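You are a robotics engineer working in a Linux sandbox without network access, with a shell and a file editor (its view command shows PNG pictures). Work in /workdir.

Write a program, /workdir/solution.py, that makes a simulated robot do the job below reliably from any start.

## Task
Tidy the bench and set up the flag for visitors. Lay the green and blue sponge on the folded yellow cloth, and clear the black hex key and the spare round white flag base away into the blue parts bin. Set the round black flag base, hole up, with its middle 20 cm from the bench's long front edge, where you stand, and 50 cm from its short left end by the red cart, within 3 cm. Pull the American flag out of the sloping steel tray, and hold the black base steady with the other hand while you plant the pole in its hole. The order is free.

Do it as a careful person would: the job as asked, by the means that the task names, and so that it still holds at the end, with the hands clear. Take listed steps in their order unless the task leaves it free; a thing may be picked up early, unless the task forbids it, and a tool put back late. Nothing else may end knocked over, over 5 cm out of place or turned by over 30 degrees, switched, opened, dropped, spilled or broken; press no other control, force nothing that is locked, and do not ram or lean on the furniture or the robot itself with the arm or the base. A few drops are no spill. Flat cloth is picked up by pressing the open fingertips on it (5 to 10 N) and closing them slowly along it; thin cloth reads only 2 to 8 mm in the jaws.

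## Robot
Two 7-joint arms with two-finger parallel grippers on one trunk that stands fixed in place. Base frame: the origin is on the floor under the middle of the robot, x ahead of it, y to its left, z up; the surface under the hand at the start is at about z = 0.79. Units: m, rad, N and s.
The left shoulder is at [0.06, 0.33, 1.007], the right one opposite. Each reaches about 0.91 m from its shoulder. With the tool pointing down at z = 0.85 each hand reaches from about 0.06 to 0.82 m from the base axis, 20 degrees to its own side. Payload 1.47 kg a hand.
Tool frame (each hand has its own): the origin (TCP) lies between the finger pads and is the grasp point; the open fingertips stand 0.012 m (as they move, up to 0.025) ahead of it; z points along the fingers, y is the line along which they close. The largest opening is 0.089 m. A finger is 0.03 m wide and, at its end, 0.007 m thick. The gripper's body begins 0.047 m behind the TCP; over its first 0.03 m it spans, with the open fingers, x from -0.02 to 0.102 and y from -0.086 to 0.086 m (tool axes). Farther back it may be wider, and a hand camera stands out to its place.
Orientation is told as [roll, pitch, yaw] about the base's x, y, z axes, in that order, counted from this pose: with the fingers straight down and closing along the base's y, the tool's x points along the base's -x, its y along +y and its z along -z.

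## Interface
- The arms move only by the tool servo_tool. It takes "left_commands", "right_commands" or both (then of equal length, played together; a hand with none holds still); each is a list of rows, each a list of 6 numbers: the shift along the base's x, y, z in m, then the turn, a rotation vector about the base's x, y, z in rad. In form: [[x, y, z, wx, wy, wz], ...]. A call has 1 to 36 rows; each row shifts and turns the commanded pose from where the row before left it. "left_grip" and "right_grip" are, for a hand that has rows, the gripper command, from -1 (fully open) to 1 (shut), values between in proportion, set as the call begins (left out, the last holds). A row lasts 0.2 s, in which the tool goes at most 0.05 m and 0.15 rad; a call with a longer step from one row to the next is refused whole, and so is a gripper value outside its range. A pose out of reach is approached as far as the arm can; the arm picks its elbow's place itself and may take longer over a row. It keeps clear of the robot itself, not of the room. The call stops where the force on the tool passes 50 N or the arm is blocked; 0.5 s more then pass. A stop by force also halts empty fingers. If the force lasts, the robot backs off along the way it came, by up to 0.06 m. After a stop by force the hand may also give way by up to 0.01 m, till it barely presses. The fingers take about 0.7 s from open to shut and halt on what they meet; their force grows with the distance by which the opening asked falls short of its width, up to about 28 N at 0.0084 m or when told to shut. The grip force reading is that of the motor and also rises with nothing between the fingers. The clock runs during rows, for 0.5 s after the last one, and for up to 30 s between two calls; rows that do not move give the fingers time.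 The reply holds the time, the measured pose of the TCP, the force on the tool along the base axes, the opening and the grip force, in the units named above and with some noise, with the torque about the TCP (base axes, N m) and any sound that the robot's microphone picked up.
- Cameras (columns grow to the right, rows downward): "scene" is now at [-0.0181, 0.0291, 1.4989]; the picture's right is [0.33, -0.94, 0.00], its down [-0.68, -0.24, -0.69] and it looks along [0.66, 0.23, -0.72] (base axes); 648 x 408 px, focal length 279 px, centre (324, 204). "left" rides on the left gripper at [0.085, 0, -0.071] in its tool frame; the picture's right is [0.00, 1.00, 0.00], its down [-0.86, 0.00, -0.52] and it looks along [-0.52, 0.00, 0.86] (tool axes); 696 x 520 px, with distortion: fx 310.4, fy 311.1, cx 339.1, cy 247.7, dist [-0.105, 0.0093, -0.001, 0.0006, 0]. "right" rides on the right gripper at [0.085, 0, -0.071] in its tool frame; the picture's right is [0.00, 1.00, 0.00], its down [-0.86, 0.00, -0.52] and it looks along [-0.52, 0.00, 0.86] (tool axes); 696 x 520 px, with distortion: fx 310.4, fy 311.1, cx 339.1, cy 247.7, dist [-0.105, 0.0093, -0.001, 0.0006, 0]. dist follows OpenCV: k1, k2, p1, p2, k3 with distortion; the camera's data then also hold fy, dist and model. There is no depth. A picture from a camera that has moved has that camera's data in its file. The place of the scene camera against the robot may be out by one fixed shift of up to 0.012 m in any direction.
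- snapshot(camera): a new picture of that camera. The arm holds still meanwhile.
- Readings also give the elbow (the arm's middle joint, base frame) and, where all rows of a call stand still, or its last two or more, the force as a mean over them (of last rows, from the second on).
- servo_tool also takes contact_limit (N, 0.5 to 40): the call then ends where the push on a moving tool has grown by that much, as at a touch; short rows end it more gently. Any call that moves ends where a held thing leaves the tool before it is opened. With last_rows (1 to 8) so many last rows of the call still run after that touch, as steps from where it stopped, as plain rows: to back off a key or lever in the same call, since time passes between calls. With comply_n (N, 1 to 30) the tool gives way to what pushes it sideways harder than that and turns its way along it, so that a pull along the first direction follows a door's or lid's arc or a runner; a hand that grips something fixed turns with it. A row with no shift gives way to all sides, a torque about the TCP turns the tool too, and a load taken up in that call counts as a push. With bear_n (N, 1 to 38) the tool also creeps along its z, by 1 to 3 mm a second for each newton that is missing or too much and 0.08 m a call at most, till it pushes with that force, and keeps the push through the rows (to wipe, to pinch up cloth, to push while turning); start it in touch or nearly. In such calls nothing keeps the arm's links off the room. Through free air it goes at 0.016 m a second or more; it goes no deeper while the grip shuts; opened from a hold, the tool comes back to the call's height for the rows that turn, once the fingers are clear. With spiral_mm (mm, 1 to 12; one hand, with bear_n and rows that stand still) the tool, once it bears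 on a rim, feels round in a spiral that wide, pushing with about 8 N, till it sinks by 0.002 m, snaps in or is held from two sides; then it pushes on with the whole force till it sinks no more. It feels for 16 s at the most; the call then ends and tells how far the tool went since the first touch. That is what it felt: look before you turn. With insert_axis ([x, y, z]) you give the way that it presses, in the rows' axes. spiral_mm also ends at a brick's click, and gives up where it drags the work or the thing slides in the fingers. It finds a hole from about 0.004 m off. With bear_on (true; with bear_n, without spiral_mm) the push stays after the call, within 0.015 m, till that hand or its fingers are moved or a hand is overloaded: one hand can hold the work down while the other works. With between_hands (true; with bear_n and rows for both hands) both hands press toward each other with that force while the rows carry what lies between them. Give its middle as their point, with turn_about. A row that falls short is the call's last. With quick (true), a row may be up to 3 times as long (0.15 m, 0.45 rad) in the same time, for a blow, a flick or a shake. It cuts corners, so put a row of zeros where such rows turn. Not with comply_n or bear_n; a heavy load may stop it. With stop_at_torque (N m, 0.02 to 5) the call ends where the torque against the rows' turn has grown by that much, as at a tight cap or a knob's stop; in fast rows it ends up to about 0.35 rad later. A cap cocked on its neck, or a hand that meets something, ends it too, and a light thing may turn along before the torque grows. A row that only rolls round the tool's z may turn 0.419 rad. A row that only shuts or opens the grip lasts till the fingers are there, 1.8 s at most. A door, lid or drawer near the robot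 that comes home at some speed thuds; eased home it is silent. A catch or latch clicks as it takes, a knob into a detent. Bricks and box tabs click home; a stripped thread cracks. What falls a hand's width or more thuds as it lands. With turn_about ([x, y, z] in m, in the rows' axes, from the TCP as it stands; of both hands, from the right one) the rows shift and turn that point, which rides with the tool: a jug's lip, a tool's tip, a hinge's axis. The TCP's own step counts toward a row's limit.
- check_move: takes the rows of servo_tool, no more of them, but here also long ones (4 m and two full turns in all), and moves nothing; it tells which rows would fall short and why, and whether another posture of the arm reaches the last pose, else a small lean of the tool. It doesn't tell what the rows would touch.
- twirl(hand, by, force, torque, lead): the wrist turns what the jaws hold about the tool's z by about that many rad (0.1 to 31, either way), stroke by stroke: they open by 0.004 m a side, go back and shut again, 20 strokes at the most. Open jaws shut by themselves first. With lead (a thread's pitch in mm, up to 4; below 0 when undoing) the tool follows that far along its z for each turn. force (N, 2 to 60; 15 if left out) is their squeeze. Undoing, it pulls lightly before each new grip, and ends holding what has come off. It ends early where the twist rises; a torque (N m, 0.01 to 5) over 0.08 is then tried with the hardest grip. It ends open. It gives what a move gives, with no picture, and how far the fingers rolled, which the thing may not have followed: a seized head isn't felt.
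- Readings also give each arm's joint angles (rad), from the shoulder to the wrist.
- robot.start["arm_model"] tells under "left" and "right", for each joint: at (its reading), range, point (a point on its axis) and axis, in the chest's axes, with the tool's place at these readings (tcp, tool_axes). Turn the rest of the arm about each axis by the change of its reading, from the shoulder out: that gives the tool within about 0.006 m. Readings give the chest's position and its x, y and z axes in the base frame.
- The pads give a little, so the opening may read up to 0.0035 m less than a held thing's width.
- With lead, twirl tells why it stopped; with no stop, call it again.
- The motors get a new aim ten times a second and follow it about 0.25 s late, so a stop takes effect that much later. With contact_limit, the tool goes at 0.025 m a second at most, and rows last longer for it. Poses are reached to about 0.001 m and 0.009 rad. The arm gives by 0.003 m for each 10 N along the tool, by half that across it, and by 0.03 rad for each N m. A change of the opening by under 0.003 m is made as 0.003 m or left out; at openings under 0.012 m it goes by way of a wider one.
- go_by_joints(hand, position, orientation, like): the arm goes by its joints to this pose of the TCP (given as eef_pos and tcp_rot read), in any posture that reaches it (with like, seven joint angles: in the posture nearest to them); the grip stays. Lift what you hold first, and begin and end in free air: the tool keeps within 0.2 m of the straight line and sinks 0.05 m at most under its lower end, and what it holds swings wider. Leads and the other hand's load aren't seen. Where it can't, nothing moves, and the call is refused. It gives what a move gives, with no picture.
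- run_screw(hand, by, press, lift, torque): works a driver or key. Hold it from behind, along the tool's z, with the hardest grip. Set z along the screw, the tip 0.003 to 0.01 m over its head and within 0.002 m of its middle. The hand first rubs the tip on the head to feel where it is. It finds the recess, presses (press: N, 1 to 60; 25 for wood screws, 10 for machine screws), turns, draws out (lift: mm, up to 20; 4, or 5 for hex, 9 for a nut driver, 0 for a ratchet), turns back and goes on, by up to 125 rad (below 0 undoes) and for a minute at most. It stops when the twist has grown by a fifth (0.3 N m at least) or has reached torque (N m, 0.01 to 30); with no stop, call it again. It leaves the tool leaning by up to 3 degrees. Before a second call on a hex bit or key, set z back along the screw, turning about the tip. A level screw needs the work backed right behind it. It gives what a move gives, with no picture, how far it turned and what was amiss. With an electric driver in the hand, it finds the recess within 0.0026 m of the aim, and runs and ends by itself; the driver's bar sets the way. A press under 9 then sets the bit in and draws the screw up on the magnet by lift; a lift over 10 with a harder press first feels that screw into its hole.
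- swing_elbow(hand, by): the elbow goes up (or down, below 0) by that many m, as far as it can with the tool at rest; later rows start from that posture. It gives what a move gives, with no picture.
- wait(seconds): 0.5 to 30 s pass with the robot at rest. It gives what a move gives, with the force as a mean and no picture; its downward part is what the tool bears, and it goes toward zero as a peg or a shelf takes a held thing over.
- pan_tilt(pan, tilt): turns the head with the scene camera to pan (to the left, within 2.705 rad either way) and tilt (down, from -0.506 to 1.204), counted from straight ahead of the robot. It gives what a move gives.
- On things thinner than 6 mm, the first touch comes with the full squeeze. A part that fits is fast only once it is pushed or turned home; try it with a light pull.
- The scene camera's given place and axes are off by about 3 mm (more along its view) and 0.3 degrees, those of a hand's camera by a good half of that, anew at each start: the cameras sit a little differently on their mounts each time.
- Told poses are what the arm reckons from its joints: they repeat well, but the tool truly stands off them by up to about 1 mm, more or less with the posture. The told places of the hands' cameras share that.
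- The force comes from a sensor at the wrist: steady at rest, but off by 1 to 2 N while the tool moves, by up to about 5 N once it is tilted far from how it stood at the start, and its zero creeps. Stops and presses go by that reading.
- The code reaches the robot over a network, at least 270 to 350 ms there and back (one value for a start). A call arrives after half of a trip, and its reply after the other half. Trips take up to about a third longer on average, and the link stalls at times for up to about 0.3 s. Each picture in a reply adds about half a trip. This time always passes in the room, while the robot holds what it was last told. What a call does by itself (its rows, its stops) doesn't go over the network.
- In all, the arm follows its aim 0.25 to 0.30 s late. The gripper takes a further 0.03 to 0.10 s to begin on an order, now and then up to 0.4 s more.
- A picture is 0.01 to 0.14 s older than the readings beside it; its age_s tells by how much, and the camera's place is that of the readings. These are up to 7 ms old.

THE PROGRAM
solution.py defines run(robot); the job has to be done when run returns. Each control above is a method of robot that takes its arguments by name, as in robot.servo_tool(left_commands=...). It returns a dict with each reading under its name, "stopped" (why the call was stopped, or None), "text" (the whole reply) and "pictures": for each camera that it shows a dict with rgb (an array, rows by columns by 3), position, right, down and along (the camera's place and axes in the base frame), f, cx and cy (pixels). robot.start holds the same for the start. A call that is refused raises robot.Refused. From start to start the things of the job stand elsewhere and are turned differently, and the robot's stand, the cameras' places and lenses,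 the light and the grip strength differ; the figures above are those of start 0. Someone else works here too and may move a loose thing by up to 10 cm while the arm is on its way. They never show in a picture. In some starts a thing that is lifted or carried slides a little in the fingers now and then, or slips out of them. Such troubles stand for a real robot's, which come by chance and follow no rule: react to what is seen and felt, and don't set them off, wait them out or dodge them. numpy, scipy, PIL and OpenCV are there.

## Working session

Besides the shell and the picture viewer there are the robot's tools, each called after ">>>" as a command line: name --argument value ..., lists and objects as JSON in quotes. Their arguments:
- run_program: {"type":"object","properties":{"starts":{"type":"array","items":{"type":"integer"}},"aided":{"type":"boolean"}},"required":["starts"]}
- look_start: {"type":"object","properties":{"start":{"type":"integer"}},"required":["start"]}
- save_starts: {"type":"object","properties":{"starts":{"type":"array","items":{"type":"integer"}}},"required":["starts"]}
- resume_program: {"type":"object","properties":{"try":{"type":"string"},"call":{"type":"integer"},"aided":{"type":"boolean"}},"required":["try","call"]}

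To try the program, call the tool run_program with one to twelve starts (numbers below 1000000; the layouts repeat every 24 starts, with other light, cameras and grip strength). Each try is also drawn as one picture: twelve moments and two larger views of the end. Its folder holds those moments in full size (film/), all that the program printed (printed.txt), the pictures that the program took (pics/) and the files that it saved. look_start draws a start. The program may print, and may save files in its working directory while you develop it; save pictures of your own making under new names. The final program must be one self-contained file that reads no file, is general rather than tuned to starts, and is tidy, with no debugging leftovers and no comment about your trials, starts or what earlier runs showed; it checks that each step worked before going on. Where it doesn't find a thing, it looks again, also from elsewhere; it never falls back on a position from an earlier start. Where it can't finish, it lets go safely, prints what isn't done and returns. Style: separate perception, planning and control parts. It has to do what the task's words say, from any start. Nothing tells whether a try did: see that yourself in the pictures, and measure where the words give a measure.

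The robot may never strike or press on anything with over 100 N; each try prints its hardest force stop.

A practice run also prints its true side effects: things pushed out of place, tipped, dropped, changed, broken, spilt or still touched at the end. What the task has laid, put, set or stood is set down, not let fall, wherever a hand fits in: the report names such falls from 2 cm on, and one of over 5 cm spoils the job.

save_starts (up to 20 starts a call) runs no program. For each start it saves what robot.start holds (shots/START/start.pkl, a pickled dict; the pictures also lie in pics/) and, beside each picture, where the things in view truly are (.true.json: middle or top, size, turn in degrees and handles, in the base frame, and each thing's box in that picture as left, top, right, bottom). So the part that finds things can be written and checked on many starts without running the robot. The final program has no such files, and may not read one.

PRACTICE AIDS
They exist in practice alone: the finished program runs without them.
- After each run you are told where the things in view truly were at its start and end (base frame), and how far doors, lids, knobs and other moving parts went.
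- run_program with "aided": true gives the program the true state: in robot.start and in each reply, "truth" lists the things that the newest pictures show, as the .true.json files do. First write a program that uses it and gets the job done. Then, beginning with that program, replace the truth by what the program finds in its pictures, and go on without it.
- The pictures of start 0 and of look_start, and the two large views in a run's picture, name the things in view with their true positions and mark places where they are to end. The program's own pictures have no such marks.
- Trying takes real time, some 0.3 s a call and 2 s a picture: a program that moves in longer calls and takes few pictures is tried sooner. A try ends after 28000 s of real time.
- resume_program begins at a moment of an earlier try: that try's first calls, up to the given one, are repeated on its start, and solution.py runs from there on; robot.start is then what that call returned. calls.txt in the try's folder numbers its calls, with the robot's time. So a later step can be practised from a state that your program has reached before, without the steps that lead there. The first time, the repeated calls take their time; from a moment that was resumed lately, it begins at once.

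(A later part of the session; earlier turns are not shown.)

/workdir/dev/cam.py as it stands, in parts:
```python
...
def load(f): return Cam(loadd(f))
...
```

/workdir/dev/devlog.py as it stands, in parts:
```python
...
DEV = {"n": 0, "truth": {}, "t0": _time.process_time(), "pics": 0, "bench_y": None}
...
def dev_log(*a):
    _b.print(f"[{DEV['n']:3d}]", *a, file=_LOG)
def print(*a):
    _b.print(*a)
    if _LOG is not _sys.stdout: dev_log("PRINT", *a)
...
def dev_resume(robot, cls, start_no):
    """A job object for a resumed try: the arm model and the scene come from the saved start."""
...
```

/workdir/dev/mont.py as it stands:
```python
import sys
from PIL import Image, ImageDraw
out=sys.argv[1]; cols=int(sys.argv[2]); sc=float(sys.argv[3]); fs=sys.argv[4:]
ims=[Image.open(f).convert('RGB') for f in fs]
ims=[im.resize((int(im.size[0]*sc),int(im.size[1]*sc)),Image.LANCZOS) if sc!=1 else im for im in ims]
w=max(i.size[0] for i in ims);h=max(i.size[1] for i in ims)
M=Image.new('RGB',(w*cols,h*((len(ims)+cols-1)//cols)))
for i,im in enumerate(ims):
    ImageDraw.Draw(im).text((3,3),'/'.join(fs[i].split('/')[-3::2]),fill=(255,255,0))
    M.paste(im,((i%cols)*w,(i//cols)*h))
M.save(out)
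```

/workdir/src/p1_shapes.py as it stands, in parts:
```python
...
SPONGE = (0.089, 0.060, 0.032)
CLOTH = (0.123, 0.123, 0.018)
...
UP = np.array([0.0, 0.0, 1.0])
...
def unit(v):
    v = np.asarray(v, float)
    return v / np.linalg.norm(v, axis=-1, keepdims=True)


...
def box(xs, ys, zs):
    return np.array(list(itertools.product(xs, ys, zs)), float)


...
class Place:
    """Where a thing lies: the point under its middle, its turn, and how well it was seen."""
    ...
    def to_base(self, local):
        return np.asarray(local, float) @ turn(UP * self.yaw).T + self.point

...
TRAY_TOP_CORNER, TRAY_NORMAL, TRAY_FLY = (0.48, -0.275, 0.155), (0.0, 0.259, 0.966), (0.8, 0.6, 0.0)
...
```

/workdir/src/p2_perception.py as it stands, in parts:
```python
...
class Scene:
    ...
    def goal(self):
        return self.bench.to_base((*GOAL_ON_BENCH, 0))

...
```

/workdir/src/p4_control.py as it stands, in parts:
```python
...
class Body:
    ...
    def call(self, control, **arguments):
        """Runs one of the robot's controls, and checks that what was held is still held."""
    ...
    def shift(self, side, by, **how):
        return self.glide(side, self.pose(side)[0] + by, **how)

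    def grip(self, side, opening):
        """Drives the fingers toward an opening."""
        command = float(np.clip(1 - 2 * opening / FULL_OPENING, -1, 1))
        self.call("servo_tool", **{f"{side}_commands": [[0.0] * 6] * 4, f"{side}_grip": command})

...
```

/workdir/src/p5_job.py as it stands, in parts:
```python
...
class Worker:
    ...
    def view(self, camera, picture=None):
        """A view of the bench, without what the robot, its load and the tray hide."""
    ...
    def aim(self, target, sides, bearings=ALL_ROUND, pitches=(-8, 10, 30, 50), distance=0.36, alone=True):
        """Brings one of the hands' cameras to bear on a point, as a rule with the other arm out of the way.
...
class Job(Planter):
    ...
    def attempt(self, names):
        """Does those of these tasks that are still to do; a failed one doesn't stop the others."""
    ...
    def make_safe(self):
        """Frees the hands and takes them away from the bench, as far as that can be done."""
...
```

```bash
cd /workdir; cat dev/exp12.py; cat dev/exp_args.json; cat dev/build.py; cat dev/fallen.py; cat dev/t_fallen.py; sed -n 1,12p runs/044_start107/calls.txt; grep -n "" runs/044_start107/calls.txt | sed -n 100,112p
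```

```text
def run(robot):
    """Drop practice: lets the flag fall at given spots, and recovers it each time."""
    import json
    args = json.load(open("/workdir/dev/exp_args.json"))
    job = dev_resume(robot, Job, args["start"]); sc, body = job.scene, job.body
    sc.places.pop("key", None); sc.places.pop("white", None)
    sc.places["sponge"] = Place(sc.places["cloth"].point + UP * CLOTH[2], 0.0, 1.0, SPONGE)
    sc.places["black"] = Place(sc.goal())
    job.undone = {"flag": "no"}
    if args.get("fallen"): job.flag_left_tray = True; sc.flag_solids = []
    drops, plant = list(args["drops"]), job.plant
    def dropping():
        if drops:
            x, y, z, bearing = drops.pop(0); t = sc.bench.to_base((x, y, z))
            st = job.stances("left", body.hand("left"), job.room("left", alone=True), [Stance(t, tool_axes(bearing + d, SLANT), np.zeros(3), abs(d)) for d in (0, -.3, .3, -.6, .6, -1, 1)], near=body.joints("left"))
            job.park("right")
            if st: job.travel("left", st[0].joints)
            dev_log("DROP", x, y, z, bearing, bool(st))
            body.grip("left", 0.03)
        return plant()
    job.plant = dropping
    for _ in range(args.get("rounds", 2)): job.attempt(("flag",))
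    job.make_safe(); print(job.undone)
{"start":8,"drops":[[0.2,-0.5,0.2,0.0],[0.3,-0.3,0.3,-0.5],[0.12,-0.55,0.2,0.5],[0.25,-0.2,0.3,0.2],[0.3,-0.62,0.25,-0.3]]}
import sys,glob,re
final='final' in sys.argv
parts=[open(f).read().rstrip('\n')+'\n' for f in sorted(glob.glob('/workdir/src/p*.py'))]
if final:
    s='\n\n'.join(parts); s=''.join(l for l in s.splitlines(True) if not l.rstrip().endswith('#DEV'))
else:
    s='\n\n'.join(parts[:1]+[open('/workdir/dev/devlog.py').read()]+parts[1:])
    for a in sys.argv[1:]:
        if a.endswith('.py'): s+='\n\n'+open(a).read()
compile(s,'solution.py','exec'); open('/workdir/solution.py','w').write(s); print(len(s.splitlines()),'lines')
class FlagSight:
    """What a view shows of the fallen flag: its stripes, its gold top, and thin pale lines near them."""

    def __init__(self, view, bench):
        sheet = self.sheet = Sheet.level(view, widen(work_area(bench), 0.15), BENCH_Z + 0.03, 0.0015)
        red = ((sheet.red > 0.45) & (sheet.blue > -0.3) & sheet.clear).astype(np.uint8)
        changes = cv2.morphologyEx(red, cv2.MORPH_GRADIENT, square(3)) & (sheet.light > 0)
        striped = cv2.blur(changes.astype(np.float32), (21, 21))
        self.stripes = next(iter(sheet.blobs((striped > 0.2) & sheet.over(bench, -0.15), 0.0006)), None)

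        pale = sheet.light - (sheet.red + sheet.blue) / 3 + np.minimum(np.minimum(sheet.red, sheet.blue), 0)
        pale = cv2.morphologyEx(pale, cv2.MORPH_TOPHAT, cv2.getStructuringElement(cv2.MORPH_ELLIPSE, (11, 11)))
        pale *= (striped < 0.12) & (np.abs(sheet.red) < 0.25) & (sheet.over(bench, 0.008) == sheet.over(bench, -0.008))
        gold = ramp(-sheet.blue, 0.4, 0.7) * (sheet.red > 0.03) * (sheet.red < 0.6)
        gold = cv2.morphologyEx(gold, cv2.MORPH_TOPHAT, square(15))
        self.marks = [np.where(sheet.clear, mark, np.nan) for mark in (
            ramp(pale, 0.1, 0.35), cv2.dilate(gold, square(4)), cv2.dilate(ramp(striped, 0.15, 0.25), square(31)))]
        self.lines = [] if self.stripes is None else self.planes_along(
            (pale > 0.2) & (pale > 0.8 * cv2.dilate(pale, square(3))) & sheet.clear
            & within(around(self.stripes, 0.3), sheet.points))

    def planes_along(self, crests):
        """The planes through the camera that hold the longest straight runs of these cells."""
        sheet, planes = self.sheet, []
        runs = cv2.HoughLinesP(crests.astype(np.uint8), 1, np.pi / 360, 20, minLineLength=25, maxLineGap=12)
        ends = [] if runs is None else sheet.corner + runs.reshape(-1, 2, 2)[..., ::-1] * sheet.step @ sheet.axes
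        cells = sheet.points[crests]
        for a, b in sorted(ends, key=lambda pair: -np.linalg.norm(pair[0] - pair[1])):
            if all(np.abs(np.array([a, b]) @ plane[:3] + plane[3]).max() > 0.004 for plane in planes):
                offsets, along = cells - (a + b) / 2, unit(b - a)
                near = cells[(np.abs(offsets @ np.cross(UP, along)) < 0.004)
                             & (np.abs(offsets @ along) < np.linalg.norm(b - a) / 2 + 0.01)]
                middle = near.mean(0)
                along = np.linalg.svd(near - middle, full_matrices=False)[2][0]
                planes.append(plane_through(sheet.view.position, middle, middle + along))
        return planes[:20]

    def stripe_planes(self):
        """Two planes that meet in the line of sight to the stripes."""
        view = self.sheet.view
        return [plane_through(view.position, self.stripes, self.stripes + aside) for aside in np.eye(3)[:2]]

    def rate(self, line, along):
        """How well the flag fits with its stations, which lie so far along the pole, begun at each point of a line."""
        spots = self.sheet.view.cast(line, self.sheet.corner[2])[:, :2]
        pale, gold, striped = (sliding_window_view(self.sheet.read(mark, spots), len(along)) for mark in self.marks)
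        bare = mean_seen(pale[:, (along > 0) & (along < POLE_BARE)], 30)
        beyond = mean_seen(pale[:, along < -0.003], 4)
        top = mean_seen(gold[:, along > POLE_LENGTH - 0.021], 4)
        cloth = mean_seen(striped[:, (along > POLE_BARE) & (along < POLE_BARE + 0.05)], 8)
        return (bare + 0.5 * top - 0.4 * beyond) * (0.4 + 0.6 * cloth)


def find_stripes(sights):
    return nearest_in([plane for sight in sights for plane in sight.stripe_planes()], sights[0].stripes)


def fit_fallen_flag(sights):
    """The pole, at any slope, that fits the sights best; None unless it fits well."""
    stripes, along = find_stripes(sights), np.arange(-0.021, POLE_LENGTH, 0.003)
    best, pole = 0, None
    for one, two in itertools.combinations(sights, 2):
        for a, b, sign in itertools.product(one.lines, two.lines, (1, -1)):
            middle, axis = nearest_in([a, b], stripes), sign * unit(np.cross(a[:3], b[:3]) + 1e-9)
            if abs(a[:3] @ b[:3]) > 0.95 or np.linalg.norm(middle - stripes) > 0.14 or axis[2] < -0.45:
                continue
            line = middle + np.arange(-0.36, 0.22, 0.003)[:, None] * axis
            scores = sum(sight.rate(line, along) for sight in sights)
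            tips = line[:len(scores)] - along[0] * axis
            lowest = tips[:, 2] + min(axis[2] * POLE_LENGTH, 0) - BENCH_Z
            scores *= (lowest > -0.012) & (lowest < 0.06)
            if scores.max() > best:
                aside = np.cross(UP, axis)
                best, pole = scores.max(), Pole(tips[np.argmax(scores)], axis, unit(aside * (aside @ (stripes - middle)) + 1e-9))
    return best, pole
import sys,glob,pickle,json,itertools,time; sys.path.insert(0,'/workdir/dev')
from replay import *
import builtins
from numpy.lib.stride_tricks import sliding_window_view
def square(n): return np.ones((n,n),np.uint8)
exec(open('/workdir/dev/fallen.py').read())
groups=pickle.load(open('/tmp/fallen.pkl','rb'))
sel=[int(a) for a in sys.argv[1:]]
for gi,(run,c,t,sn) in enumerate(groups):
    if c[2]>0.95 or (sel and gi not in sel): continue
    j=job_for(int(run.split('start')[-1])%24); use=[]
    for n,s,p in sn:
        v,cam,st=view_of(j,s,p); t0=time.time(); f=FlagSight(v,j.scene.bench)
        if f.stripes is None or np.linalg.norm(v.position-c)<0.22: continue
        use.append((n,f))
        if len(use)<2: continue
        b,pole=fit_fallen_flag([u[1] for u in use]); ok=b>1.9+0.2*len(use)
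        builtins.print('RES',gi,run.split('/')[-1],[u[0] for u in use],'OK ' if ok else 'no ','none' if pole is None else f'score {b:.2f} err {((pole.at(.139)-c)*1e3).round(0)} tilt {np.degrees(np.arccos(pole.axis[2])):.0f}/{t["tilt"]}',f'{time.time()-t0:.1f}s',flush=True)
        if ok or len(use)>=5: use=[]
1 9.1 s go_by_joints
2 12.8 s go_by_joints
3 17.1 s servo_tool
4 19.5 s go_by_joints
5 22.1 s go_by_joints
6 22.5 s snapshot
7 24.2 s servo_tool
8 30.9 s servo_tool
9 31.3 s snapshot
10 33.7 s servo_tool
11 35.5 s servo_tool
12 40.1 s servo_tool
100:100 254.8 s snapshot
101:101 260.8 s servo_tool
102:102 267.4 s go_by_joints
103:103 267.7 s snapshot
104:104 272.6 s servo_tool
105:105 274.8 s servo_tool
106:106 278.9 s servo_tool
107:107 281.5 s servo_tool
108:108 283.4 s servo_tool
109:109 286.1 s go_by_joints
110:110 286.6 s snapshot
111:111 293.0 s go_by_joints
112:112 293.3 s snapshot
```

```bash
cd /workdir; cp -r shots/11 /tmp/shots11; cat > dev/exp15.py <<'E'
def run(robot):
    """Practice: the flag is let go over the tray."""
    import json
    args = json.load(open("/workdir/dev/exp_args.json"))
    job = dev_resume(robot, Job, args["start"]); sc, body = job.scene, job.body
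    sc.places.pop("key", None); sc.places.pop("white", None)
    sc.places["sponge"] = Place(sc.places["cloth"].point + UP * CLOTH[2], 0.0, 1.0, SPONGE)
    sc.places["black"] = Place(sc.goal())
    job.undone = {"flag": "no"}
    if "pull" in args:
        body.shift("left", unit(TRAY_NORMAL) * args["pull"], step=0.004)
        if args["out"]: body.shift("left", np.array([-args["out"], 0, 0]), step=0.015)
        body.grip("left", 0.03); body.call("wait", seconds=1.0)
        body.shift("left", np.array([-0.1, 0, 0.03]))
    if args.get("look"):
        sc.flag_solids = [sc.bench.to_base(box((0.3, 0.8), (-0.3, 0.2), (0.0, 0.28)))]
        for bearing in (-0.9, 0.0, 0.9):
            side = job.aim(sc.bench.to_base((0.5, -0.12, 0.12)), ["left"], [bearing], (25, 12, 40), 0.4)
            if side: job.view(side); dev_log("TRUTH", DEV["truth"].get("flag"))
    else:
        job.flag_left_tray = True; sc.flag_solids = []
        job.attempt(("flag",)); job.make_safe(); print(job.undone)
E
echo '{"start":11,"pull":0.06,"out":0.0,"look":1}' > dev/exp_args.json; python3 dev/build.py dev/exp15.py
```

```text
2693 lines
```

>>> resume_program --try "044_start107" --call 105 --aided true

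```text
start 107: the program ran to its end; ended at 309 s after 11 calls; force stops 0; side effects: none; picture: runs/049_start107/film.png
truly, at the start (base frame, m): sponge middle [0.572, -0.157, 0.806]; folded cleaning cloth middle [0.4, 0.344, 0.8], turned 58.0 degrees; flag desk stand middle [0.562, 0.082, 0.806], turned 74.0 degrees; demo bench top [0.64, -0.21, 0.79], turned -90.0 degrees; small american flag middle [0.728, 0.232, 1.081], turned 124.0 degrees; black stand's hole top [0.562, 0.082, 0.797], turned 74.0 degrees; flag desk stand middle [0.607, 0.329, 0.806], turned 50.0 degrees; parts bin middle [0.318, -0.091, 0.822], turned 37.0 degrees; hex key middle [0.662, 0.03, 0.792], turned -61.0 degrees
truly, at the end (base frame, m): sponge middle [0.399, 0.334, 0.826]; folded cleaning cloth middle [0.399, 0.341, 0.8], turned 58.0 degrees; flag desk stand middle [0.465, -0.018, 0.806], turned 39.0 degrees; demo bench top [0.64, -0.21, 0.79], turned -90.0 degrees; small american flag middle [0.734, 0.312, 0.963], turned -97.0 degrees; black stand's hole top [0.465, -0.018, 0.797], turned 39.0 degrees; flag desk stand middle [0.325, -0.093, 0.822], turned -68.0 degrees; parts bin middle [0.318, -0.091, 0.822], turned 37.0 degrees; flag cloth middle [0.782, 0.328, 0.995], its own corners [[0.746, 0.307, 0.966], [0.709, 0.367, 1.005], [0.794, 0.394, 0.956], [0.844, 0.286, 0.962]], 63% lying open; locating pin middle [0.826, 0.384, 0.947], turned -90.0 degrees; locating pin middle [0.826, 0.4, 0.943], turned -90.0 degrees; locating pin middle [0.826, 0.416, 0.939], turned -90.0 degrees; locating pin middle [0.826, 0.432, 0.934], turned -90.0 degrees; small checkered flag middle [0.584, -0.827, 0.937], turned 90.0 degrees; flag cloth middle [0.626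, -0.808, 0.968], its own corners [[0.585, -0.823, 0.949], [0.66, -0.785, 0.889], [0.667, -0.873, 0.94], [0.588, -0.82, 1.05]], 37% lying open; locating pin middle [0.727, 0.543, 0.905], turned -90.0 degrees
truly, parts that move: kitchen scale tare button slides from 0 (shut) to 2 (open) mm: -0 at the start, -0 to -0 on the way, -0 at the end; button slides from 0 (shut) to 2 (open) mm: -0 at the start, -0 to -0 on the way, -0 at the end
```

```bash
cd /workdir; cut -c1-400 runs/049_start107/log.txt | tail -16; python3 dev/mont.py /tmp/m.png 2 1.0 $(ls runs/049_start107/pics/*left.png | tail -3) $(ls runs/049_start107/film/*.png | tail -1); ls runs/049_start107/film
```

```text
[  0] seen black [0.5602 0.0837 0.79  ] yaw 0 q 1.00 None 
[  0] seen key [0.6462 0.0257 0.79  ] yaw 299 q 0.96 1 
[  1]    wait r {'seconds': 0.5} p [ 0.3305 -0.5702  1.1572] w 0.018 gf 0.2 F [-0.1  0.1 -0.5] t 281.7 cpu 6  
[  2]    servo l  p [0.7188 0.2398 1.1112] w 0.0047 gf 25.6 F [ 0.7 -0.1 -1.2] t 285.9 cpu 6  
[  3]    servo l {'left_grip': 0.33} p [0.7188 0.2398 1.1115] w 0.0299 gf 0.0 F [ 0.9 -0.1 -1.2] t 287.8 cpu 6  
[  4]    wait r {'seconds': 1.0} p [ 0.3305 -0.5701  1.1572] w 0.018 gf 0.0 F [ 0.  -0.1 -0.5] t 289.8 cpu 6  
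[  5]    servo l  p [0.6187 0.2404 1.1398] w 0.0299 gf 0.0 F [ 1.1 -0.1 -1.3] t 291.6 cpu 6  
[  6]    go_by l  p [0.6468 0.5088 1.1592] w 0.0299 gf 0.1 F [ 0.1  0.1 -0.8] t 297.4 cpu 6  
[  7]    snap left
[  7] TRUTH {'name': 'small american flag', 'centre': [0.734, 0.312, 0.963], 'size': [0.008, 0.008, 0.278], 'yaw': -97.0, 'tilt': 93, 'foot_top_z': [0.951, 0.975]}
[  8]    go_by l  p [0.5778 0.3668 1.1587] w 0.0299 gf 0.0 F [ 0.1 -0.4 -0.5] t 300.5 cpu 6  
[  9]    snap left
[  9] TRUTH {'name': 'small american flag', 'centre': [0.734, 0.312, 0.963], 'size': [0.008, 0.008, 0.278], 'yaw': -97.0, 'tilt': 93, 'foot_top_z': [0.951, 0.975]}
[ 10]    go_by l  p [0.6467 0.2244 1.1583] w 0.0299 gf 0.1 F [ 0.5 -0.2 -0.6] t 307.8 cpu 6  
[ 11]    snap left
[ 11] TRUTH {'name': 'small american flag', 'centre': [0.734, 0.312, 0.963], 'size': [0.008, 0.008, 0.278], 'yaw': -97.0, 'tilt': 93, 'foot_top_z': [0.951, 0.975]}
00_0s.png
01_22s.png
02_46s.png
03_67s.png
04_88s.png
05_109s.png
06_131s.png
07_159s.png
08_192s.png
09_229s.png
10_275s.png
11_309s.png
```

View /tmp/m.png

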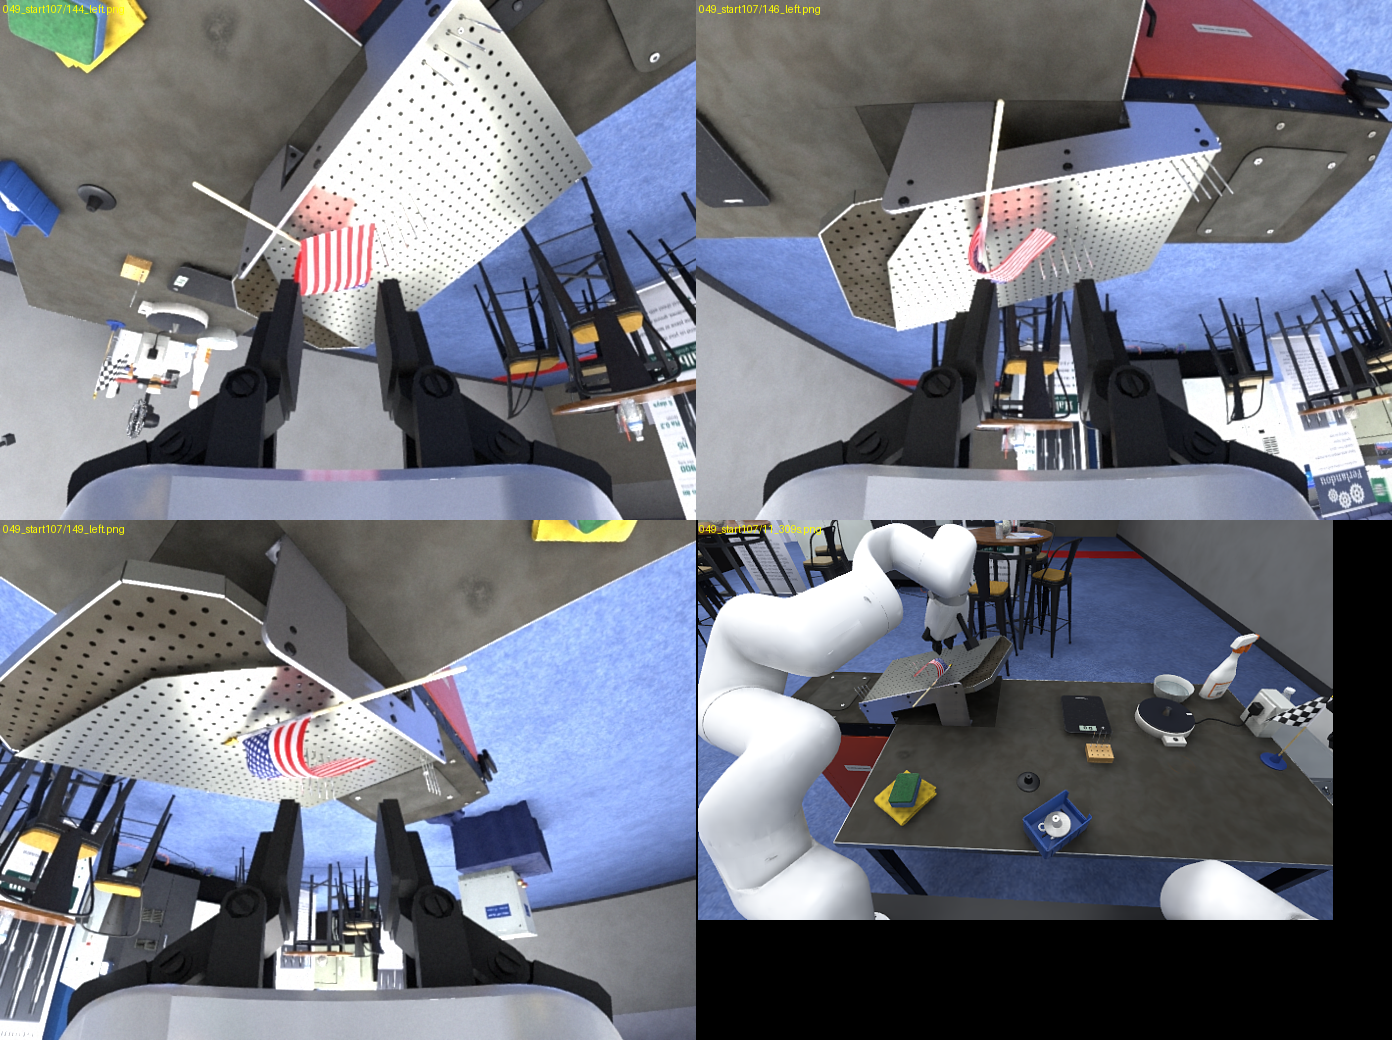

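```bash
cd /workdir; wc -l src/*; ls dev; cat src/p1_shapes.py
```

```text
   238 src/p1_shapes.py
   752 src/p2_perception.py
   647 src/p3_planning.py
   141 src/p4_control.py
   820 src/p5_job.py
  2598 total
base.py
build.py
cam.py
devlog.py
ed.py
exp1.py
exp10.py
exp11.py
exp12.py
exp13.py
exp14.py
exp15.py
exp2.py
exp3.py
exp4.py
exp5.py
exp6.py
exp7.py
exp8.py
exp9.py
exp_args.json
fake.py
fallen.py
kin.py
lg.sh
mc.py
mc2.py
mont.py
overlay.py
reg.py
reg2.py
reg2all.sh
regall.sh
replay.py
show.py
sum.py
t_all.py
t_base.py
t_base2.py
t_cast.py
t_cast2.py
t_fallen.py
t_flag.py
t_gap.py
t_hover.py
t_near.py
t_near2.py
t_plant.py
t_pole.py
t_q.py
t_survey.py
test_plan.py
test_start.py
"""Tidy the bench and plant the flag with a two-armed robot.

The parts, in order: shapes (sizes of the things, the furniture and the hands), perception
(pictures to places), planning (places to arm postures and paths), control (guarded moves)
and the job itself. Lengths are in m, angles in rad, forces in N, all in the base frame.
"""
import copy
import heapq
import itertools
from contextlib import suppress
from dataclasses import dataclass, field, replace

import cv2
import numpy as np
from numpy.lib.stride_tricks import sliding_window_view
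from scipy.spatial import ConvexHull
from scipy.spatial.transform import Rotation

# ======================================================================================
# Shapes
# ======================================================================================

BENCH_Z = 0.79
BENCH_DEPTH, BENCH_LENGTH = 0.76, 1.38
EDGE_TRIM = np.array([0.005, -0.009])
BENCH_COLOUR = np.array([1.04, 1.0, 0.88])
GOAL_ON_BENCH = (0.20, -0.50) + EDGE_TRIM

SPONGE = (0.089, 0.060, 0.032)
CLOTH = (0.123, 0.123, 0.018)
BIN = (0.150, 0.100, 0.065)
BLOCK = (0.055, 0.075, 0.027)
SCALE = (0.215, 0.165, 0.022)
PIN_HEIGHT = 0.105
KEY_LONG, KEY_SHORT, KEY_THICK = 0.0925, 0.0335, 0.005
DISC_RADIUS, DISC_THICK = 0.036, 0.005
BOSS_RADIUS, BOSS_HEIGHT, BOSS_TAPER = 0.009, 0.032, 0.3
HOLE_DEPTH = 0.025
POLE_LENGTH, POLE_BARE, POLE_RADIUS = 0.278, 0.151, 0.0025
POLE_GRIP = 0.10
FULL_OPENING = 0.089
CAMERA_AT = np.array([0.085, 0.0, -0.071])

UP = np.array([0.0, 0.0, 1.0])
TOOL_DOWN = np.diag([-1.0, 1.0, -1.0])
SIDES = ("left", "right")
HOMES = {"sponge": "cloth", "key": "bin", "white": "bin", "black": None}
THIN = ("key", "flag")
SUPPORTS = {"cloth": (CLOTH[2],), "bin": (0.004, 0.014, 0.024)}


def unit(v):
    v = np.asarray(v, float)
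    return v / np.linalg.norm(v, axis=-1, keepdims=True)


def turn(vector):
    return Rotation.from_rotvec(vector).as_matrix()


def turn_between(start, end):
    """Rotation vector that takes the axes `start` to the axes `end`."""
    return Rotation.from_matrix(end @ np.swapaxes(start, -1, -2)).as_rotvec()


def align(a, b):
    """Shortest rotation that takes the direction a to the direction b."""
    axis = np.cross(a, b)
    size = np.linalg.norm(axis)
    return turn(axis / size * np.arctan2(size, a @ b)) if size > 1e-9 else np.eye(3)


def heading(angle):
    return np.array([np.cos(angle), np.sin(angle), 0.0])


def wrap(angle, period=2 * np.pi):
    return (angle + period / 2) % period - period / 2


def tool_axes(yaw, pitch=0.0, roll=0.0):
    """Fingers down, the camera behind them along the heading yaw; pitch swings them ahead."""
    return turn(UP * yaw) @ turn([0, -pitch, 0]) @ turn([roll, 0, 0]) @ TOOL_DOWN


def box(xs, ys, zs):
    return np.array(list(itertools.product(xs, ys, zs)), float)


def block(size):
    return box((-size[0] / 2, size[0] / 2), (-size[1] / 2, size[1] / 2), (0, size[2]))


def ring(radius, z, count=12):
    a = np.arange(count) * 2 * np.pi / count
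    return np.c_[radius * np.cos(a), radius * np.sin(a), np.full(count, z)]


def half_spaces(points):
    return np.unique(ConvexHull(points).equations.round(5), axis=0)


@dataclass
class Place:
    """Where a thing lies: the point under its middle, its turn, and how well it was seen."""
    point: np.ndarray
    yaw: float = 0.0
    quality: float = 1.0
    form: object = None

    def to_base(self, local):
        return np.asarray(local, float) @ turn(UP * self.yaw).T + self.point

    def to_local(self, points):
        return (np.asarray(points, float) - self.point) @ turn(UP * self.yaw)

    def distance(self, other):
        return float(np.linalg.norm((self.point - other.point)[:2]))


@dataclass
class Pole:
    """The flag's pole: its bare end, the direction from there to the flag, and the side to which that flies."""
    tip: np.ndarray
    axis: np.ndarray
    fly: np.ndarray

    @classmethod
    def lying(cls, place):
        """The pole level, with the spot at which it is gripped over a place."""
        return cls(place.to_base((-POLE_GRIP, 0, POLE_RADIUS)), heading(place.yaw), heading(place.yaw + np.pi / 2))

    def at(self, distance):
        return self.tip + np.multiply.outer(distance, self.axis)

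    def out_of(self, point, axes):
        """The pole, given in a tool's frame, in the base frame."""
        return Pole(axes @ self.tip + point, axes @ self.axis, axes @ self.fly)

    def into(self, point, axes):
        return Pole((self.tip - point) @ axes, self.axis @ axes, self.fly @ axes)

    def spheres(self):
        along = np.linspace(0.004, POLE_LENGTH, 24)
        return np.c_[self.at(along), np.where(along > POLE_BARE, 0.012, 0.004)]

    def parts(self):
        """The convex parts of the pole and of the room that its cloth may take."""
        hem = [self.at(height) + 0.12 * turn(self.axis * a) @ self.fly
               for height in (0.09, 0.2) for a in (-0.65, 0, 0.65)]
        cores = self.at(np.array([0, POLE_LENGTH])), np.vstack([self.at(np.array([POLE_BARE, POLE_LENGTH])), hem])
        return [(core[:, None] + box(*[(-0.004, 0.004)] * 3)).reshape(-1, 3) for core in cores]


# Convex parts in each thing's own frame. The bin's low front wall is at its +x end.
BIN_WALLS = [box((-0.075, 0.075), (0.045, 0.050), (0, BIN[2])),
             box((-0.075, 0.075), (-0.050, -0.045), (0, BIN[2])),
             box((-0.075, -0.061), (-0.050, 0.050), (0, BIN[2])),
             box((0.069, 0.075), (-0.050, 0.050), (0, 0.035))]
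BASE_PARTS = [np.vstack([ring(DISC_RADIUS, 0), ring(DISC_RADIUS, DISC_THICK + 0.002)]),
              np.vstack([ring(0.013, DISC_THICK, 8), ring(BOSS_RADIUS, BOSS_HEIGHT, 8)])]
PARTS = {"sponge": [block(SPONGE)], "cloth": [block(CLOTH)], "bin": BIN_WALLS,
         "white": BASE_PARTS, "black": BASE_PARTS, "scale": [block(SCALE)],
         "block": [block(BLOCK), box((0.006, 0.028), (-0.036, 0.036), (0, PIN_HEIGHT))]}

# Fixed furniture in the bench's frame: the origin is its front left corner, x runs from
# the front edge to the back and y to the left, so the top lies at negative y.
TRAY = [np.vstack([box((0.440, 0.78), (-0.285,), (0, 0.205)),
                   box((0.440, 0.78), (0.135,), (0, 0.095))]),
        np.array([(x, y, z + dz) for dz in (0, 0.038) for x, y, z in (
            (0.441, -0.27, 0.143), (0.443, -0.317, 0.156), (0.487, -0.375, 0.171),
            (0.71, -0.44, 0.190), (0.78, -0.39, 0.176), (0.78, -0.27, 0.143))])]
SURROUNDS = [box((0.50, 0.78), (-0.2, 0.135), (0, 0.25)),
             box((0.35, 0.85), (0.0, 0.45), (0, 0.06)),
             box((0.35, 0.78), (-1.20, -0.88), (0, 0.13)),
             box((0.22, 0.78), (-1.45, -1.17), (0, 0.33))]
OVER_TRAY = box((0.43, 0.58), (-0.33, -0.08), (0.14, 0.46))
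LOW_OVER_BENCH = box((0.0, 0.6), (-0.9, 0.0), (0.0, 0.21))
TRAY_TOP_CORNER, TRAY_NORMAL, TRAY_FLY = (0.48, -0.275, 0.155), (0.0, 0.259, 0.966), (0.8, 0.6, 0.0)

# The robot's own stand and head, in the base frame.
TRUNK = [box((-0.15, 0.17), (-0.45, 0.45), (0.0, 0.76)), box((-0.10, 0.06), (-0.07, 0.11), (0.7, 1.58)),
         box((-0.01, 0.13), (0.26, 0.40), (0.7, 0.88)), box((-0.01, 0.13), (-0.40, -0.26), (0.7, 0.88))]


def parts_of(name, place, margin=0.0):
    """The convex parts of a thing where it lies, each widened by the margin."""
    if name == "sponge":
        parts = [block(place.form)]
    elif name == "key":
        half, thick = KEY_LONG / 2, KEY_THICK / 2
        parts = [box((-half, half), (-thick, thick), (0, KEY_THICK)),
                 box((half - thick, half + thick), (0, place.form * KEY_SHORT), (0, KEY_THICK))]
    else:
        parts = PARTS[name]
    if margin:
        parts = [(part[:, None] + ring(margin, 0, 4)).reshape(-1, 3) for part in parts]
    return [place.to_base(part) for part in parts]


def fingertip(opening):
    """How far the fingertips stand ahead of the TCP."""
    return float(np.interp(opening, (0, 0.022, 0.044, 0.067, 0.089),
                           (0.0245, 0.0252, 0.0235, 0.0194, 0.0123)))


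def finger_spheres(opening):
    tip, half = fingertip(opening), opening / 2
    spheres = []
    for s in (-1, 1):
        spheres += [(x, s * (half + 0.003), tip - 0.004, 0.004) for x in (-0.011, 0, 0.011)]
        spheres += [(x, s * (half + 0.006), tip - back, 0.007)
                    for x in (-0.008, 0.008) for back in (0.015, 0.030)]
    return np.array(spheres)


def palm_spheres(opening):
    """Links, body, camera and flange of a hand, as rows of x, y, z and radius."""
    tip = fingertip(opening)
    joint = np.array([opening / 2 + 0.009, tip - 0.044])
    knuckle = np.array([np.interp(opening, (0, 0.044, 0.089), (0.045, 0.064, 0.078)),
                        tip - np.interp(opening, (0, 0.044, 0.089), (0.064, 0.071, 0.077))])
    links = [joint + t * (knuckle - joint) for t in (0, 0.33, 0.67, 1)]
    spheres = [(0, s * y, z, 0.009) for s in (-1, 1) for y, z in links]
    spheres += [(x, y, -0.058, 0.012) for x in (-0.009, 0.019) for y in np.linspace(-0.04, 0.04, 5)]
    spheres += [(0.004, y, -0.078, 0.029) for y in (-0.026, 0, 0.026)]
    spheres += [(0.001, y, z, r) for y in (-0.014, 0.014) for z, r in ((-0.105, 0.035), (-0.135, 0.038))]
    spheres += [(0, 0, -0.175, 0.044), (0, 0.046, -0.162, 0.013), (0, -0.046, -0.162, 0.013),
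                (-0.042, 0, -0.091, 0.018), (-0.042, 0, -0.108, 0.018),
                (0.055, 0, -0.107, 0.009), (0.091, 0, -0.080, 0.019)]
    return np.array(spheres)


def carry(spheres, point, axes):
    """Spheres given in a tool's frame, in the base frame."""
    return np.c_[spheres[:, :3] @ axes.T + point, spheres[:, 3]]
```

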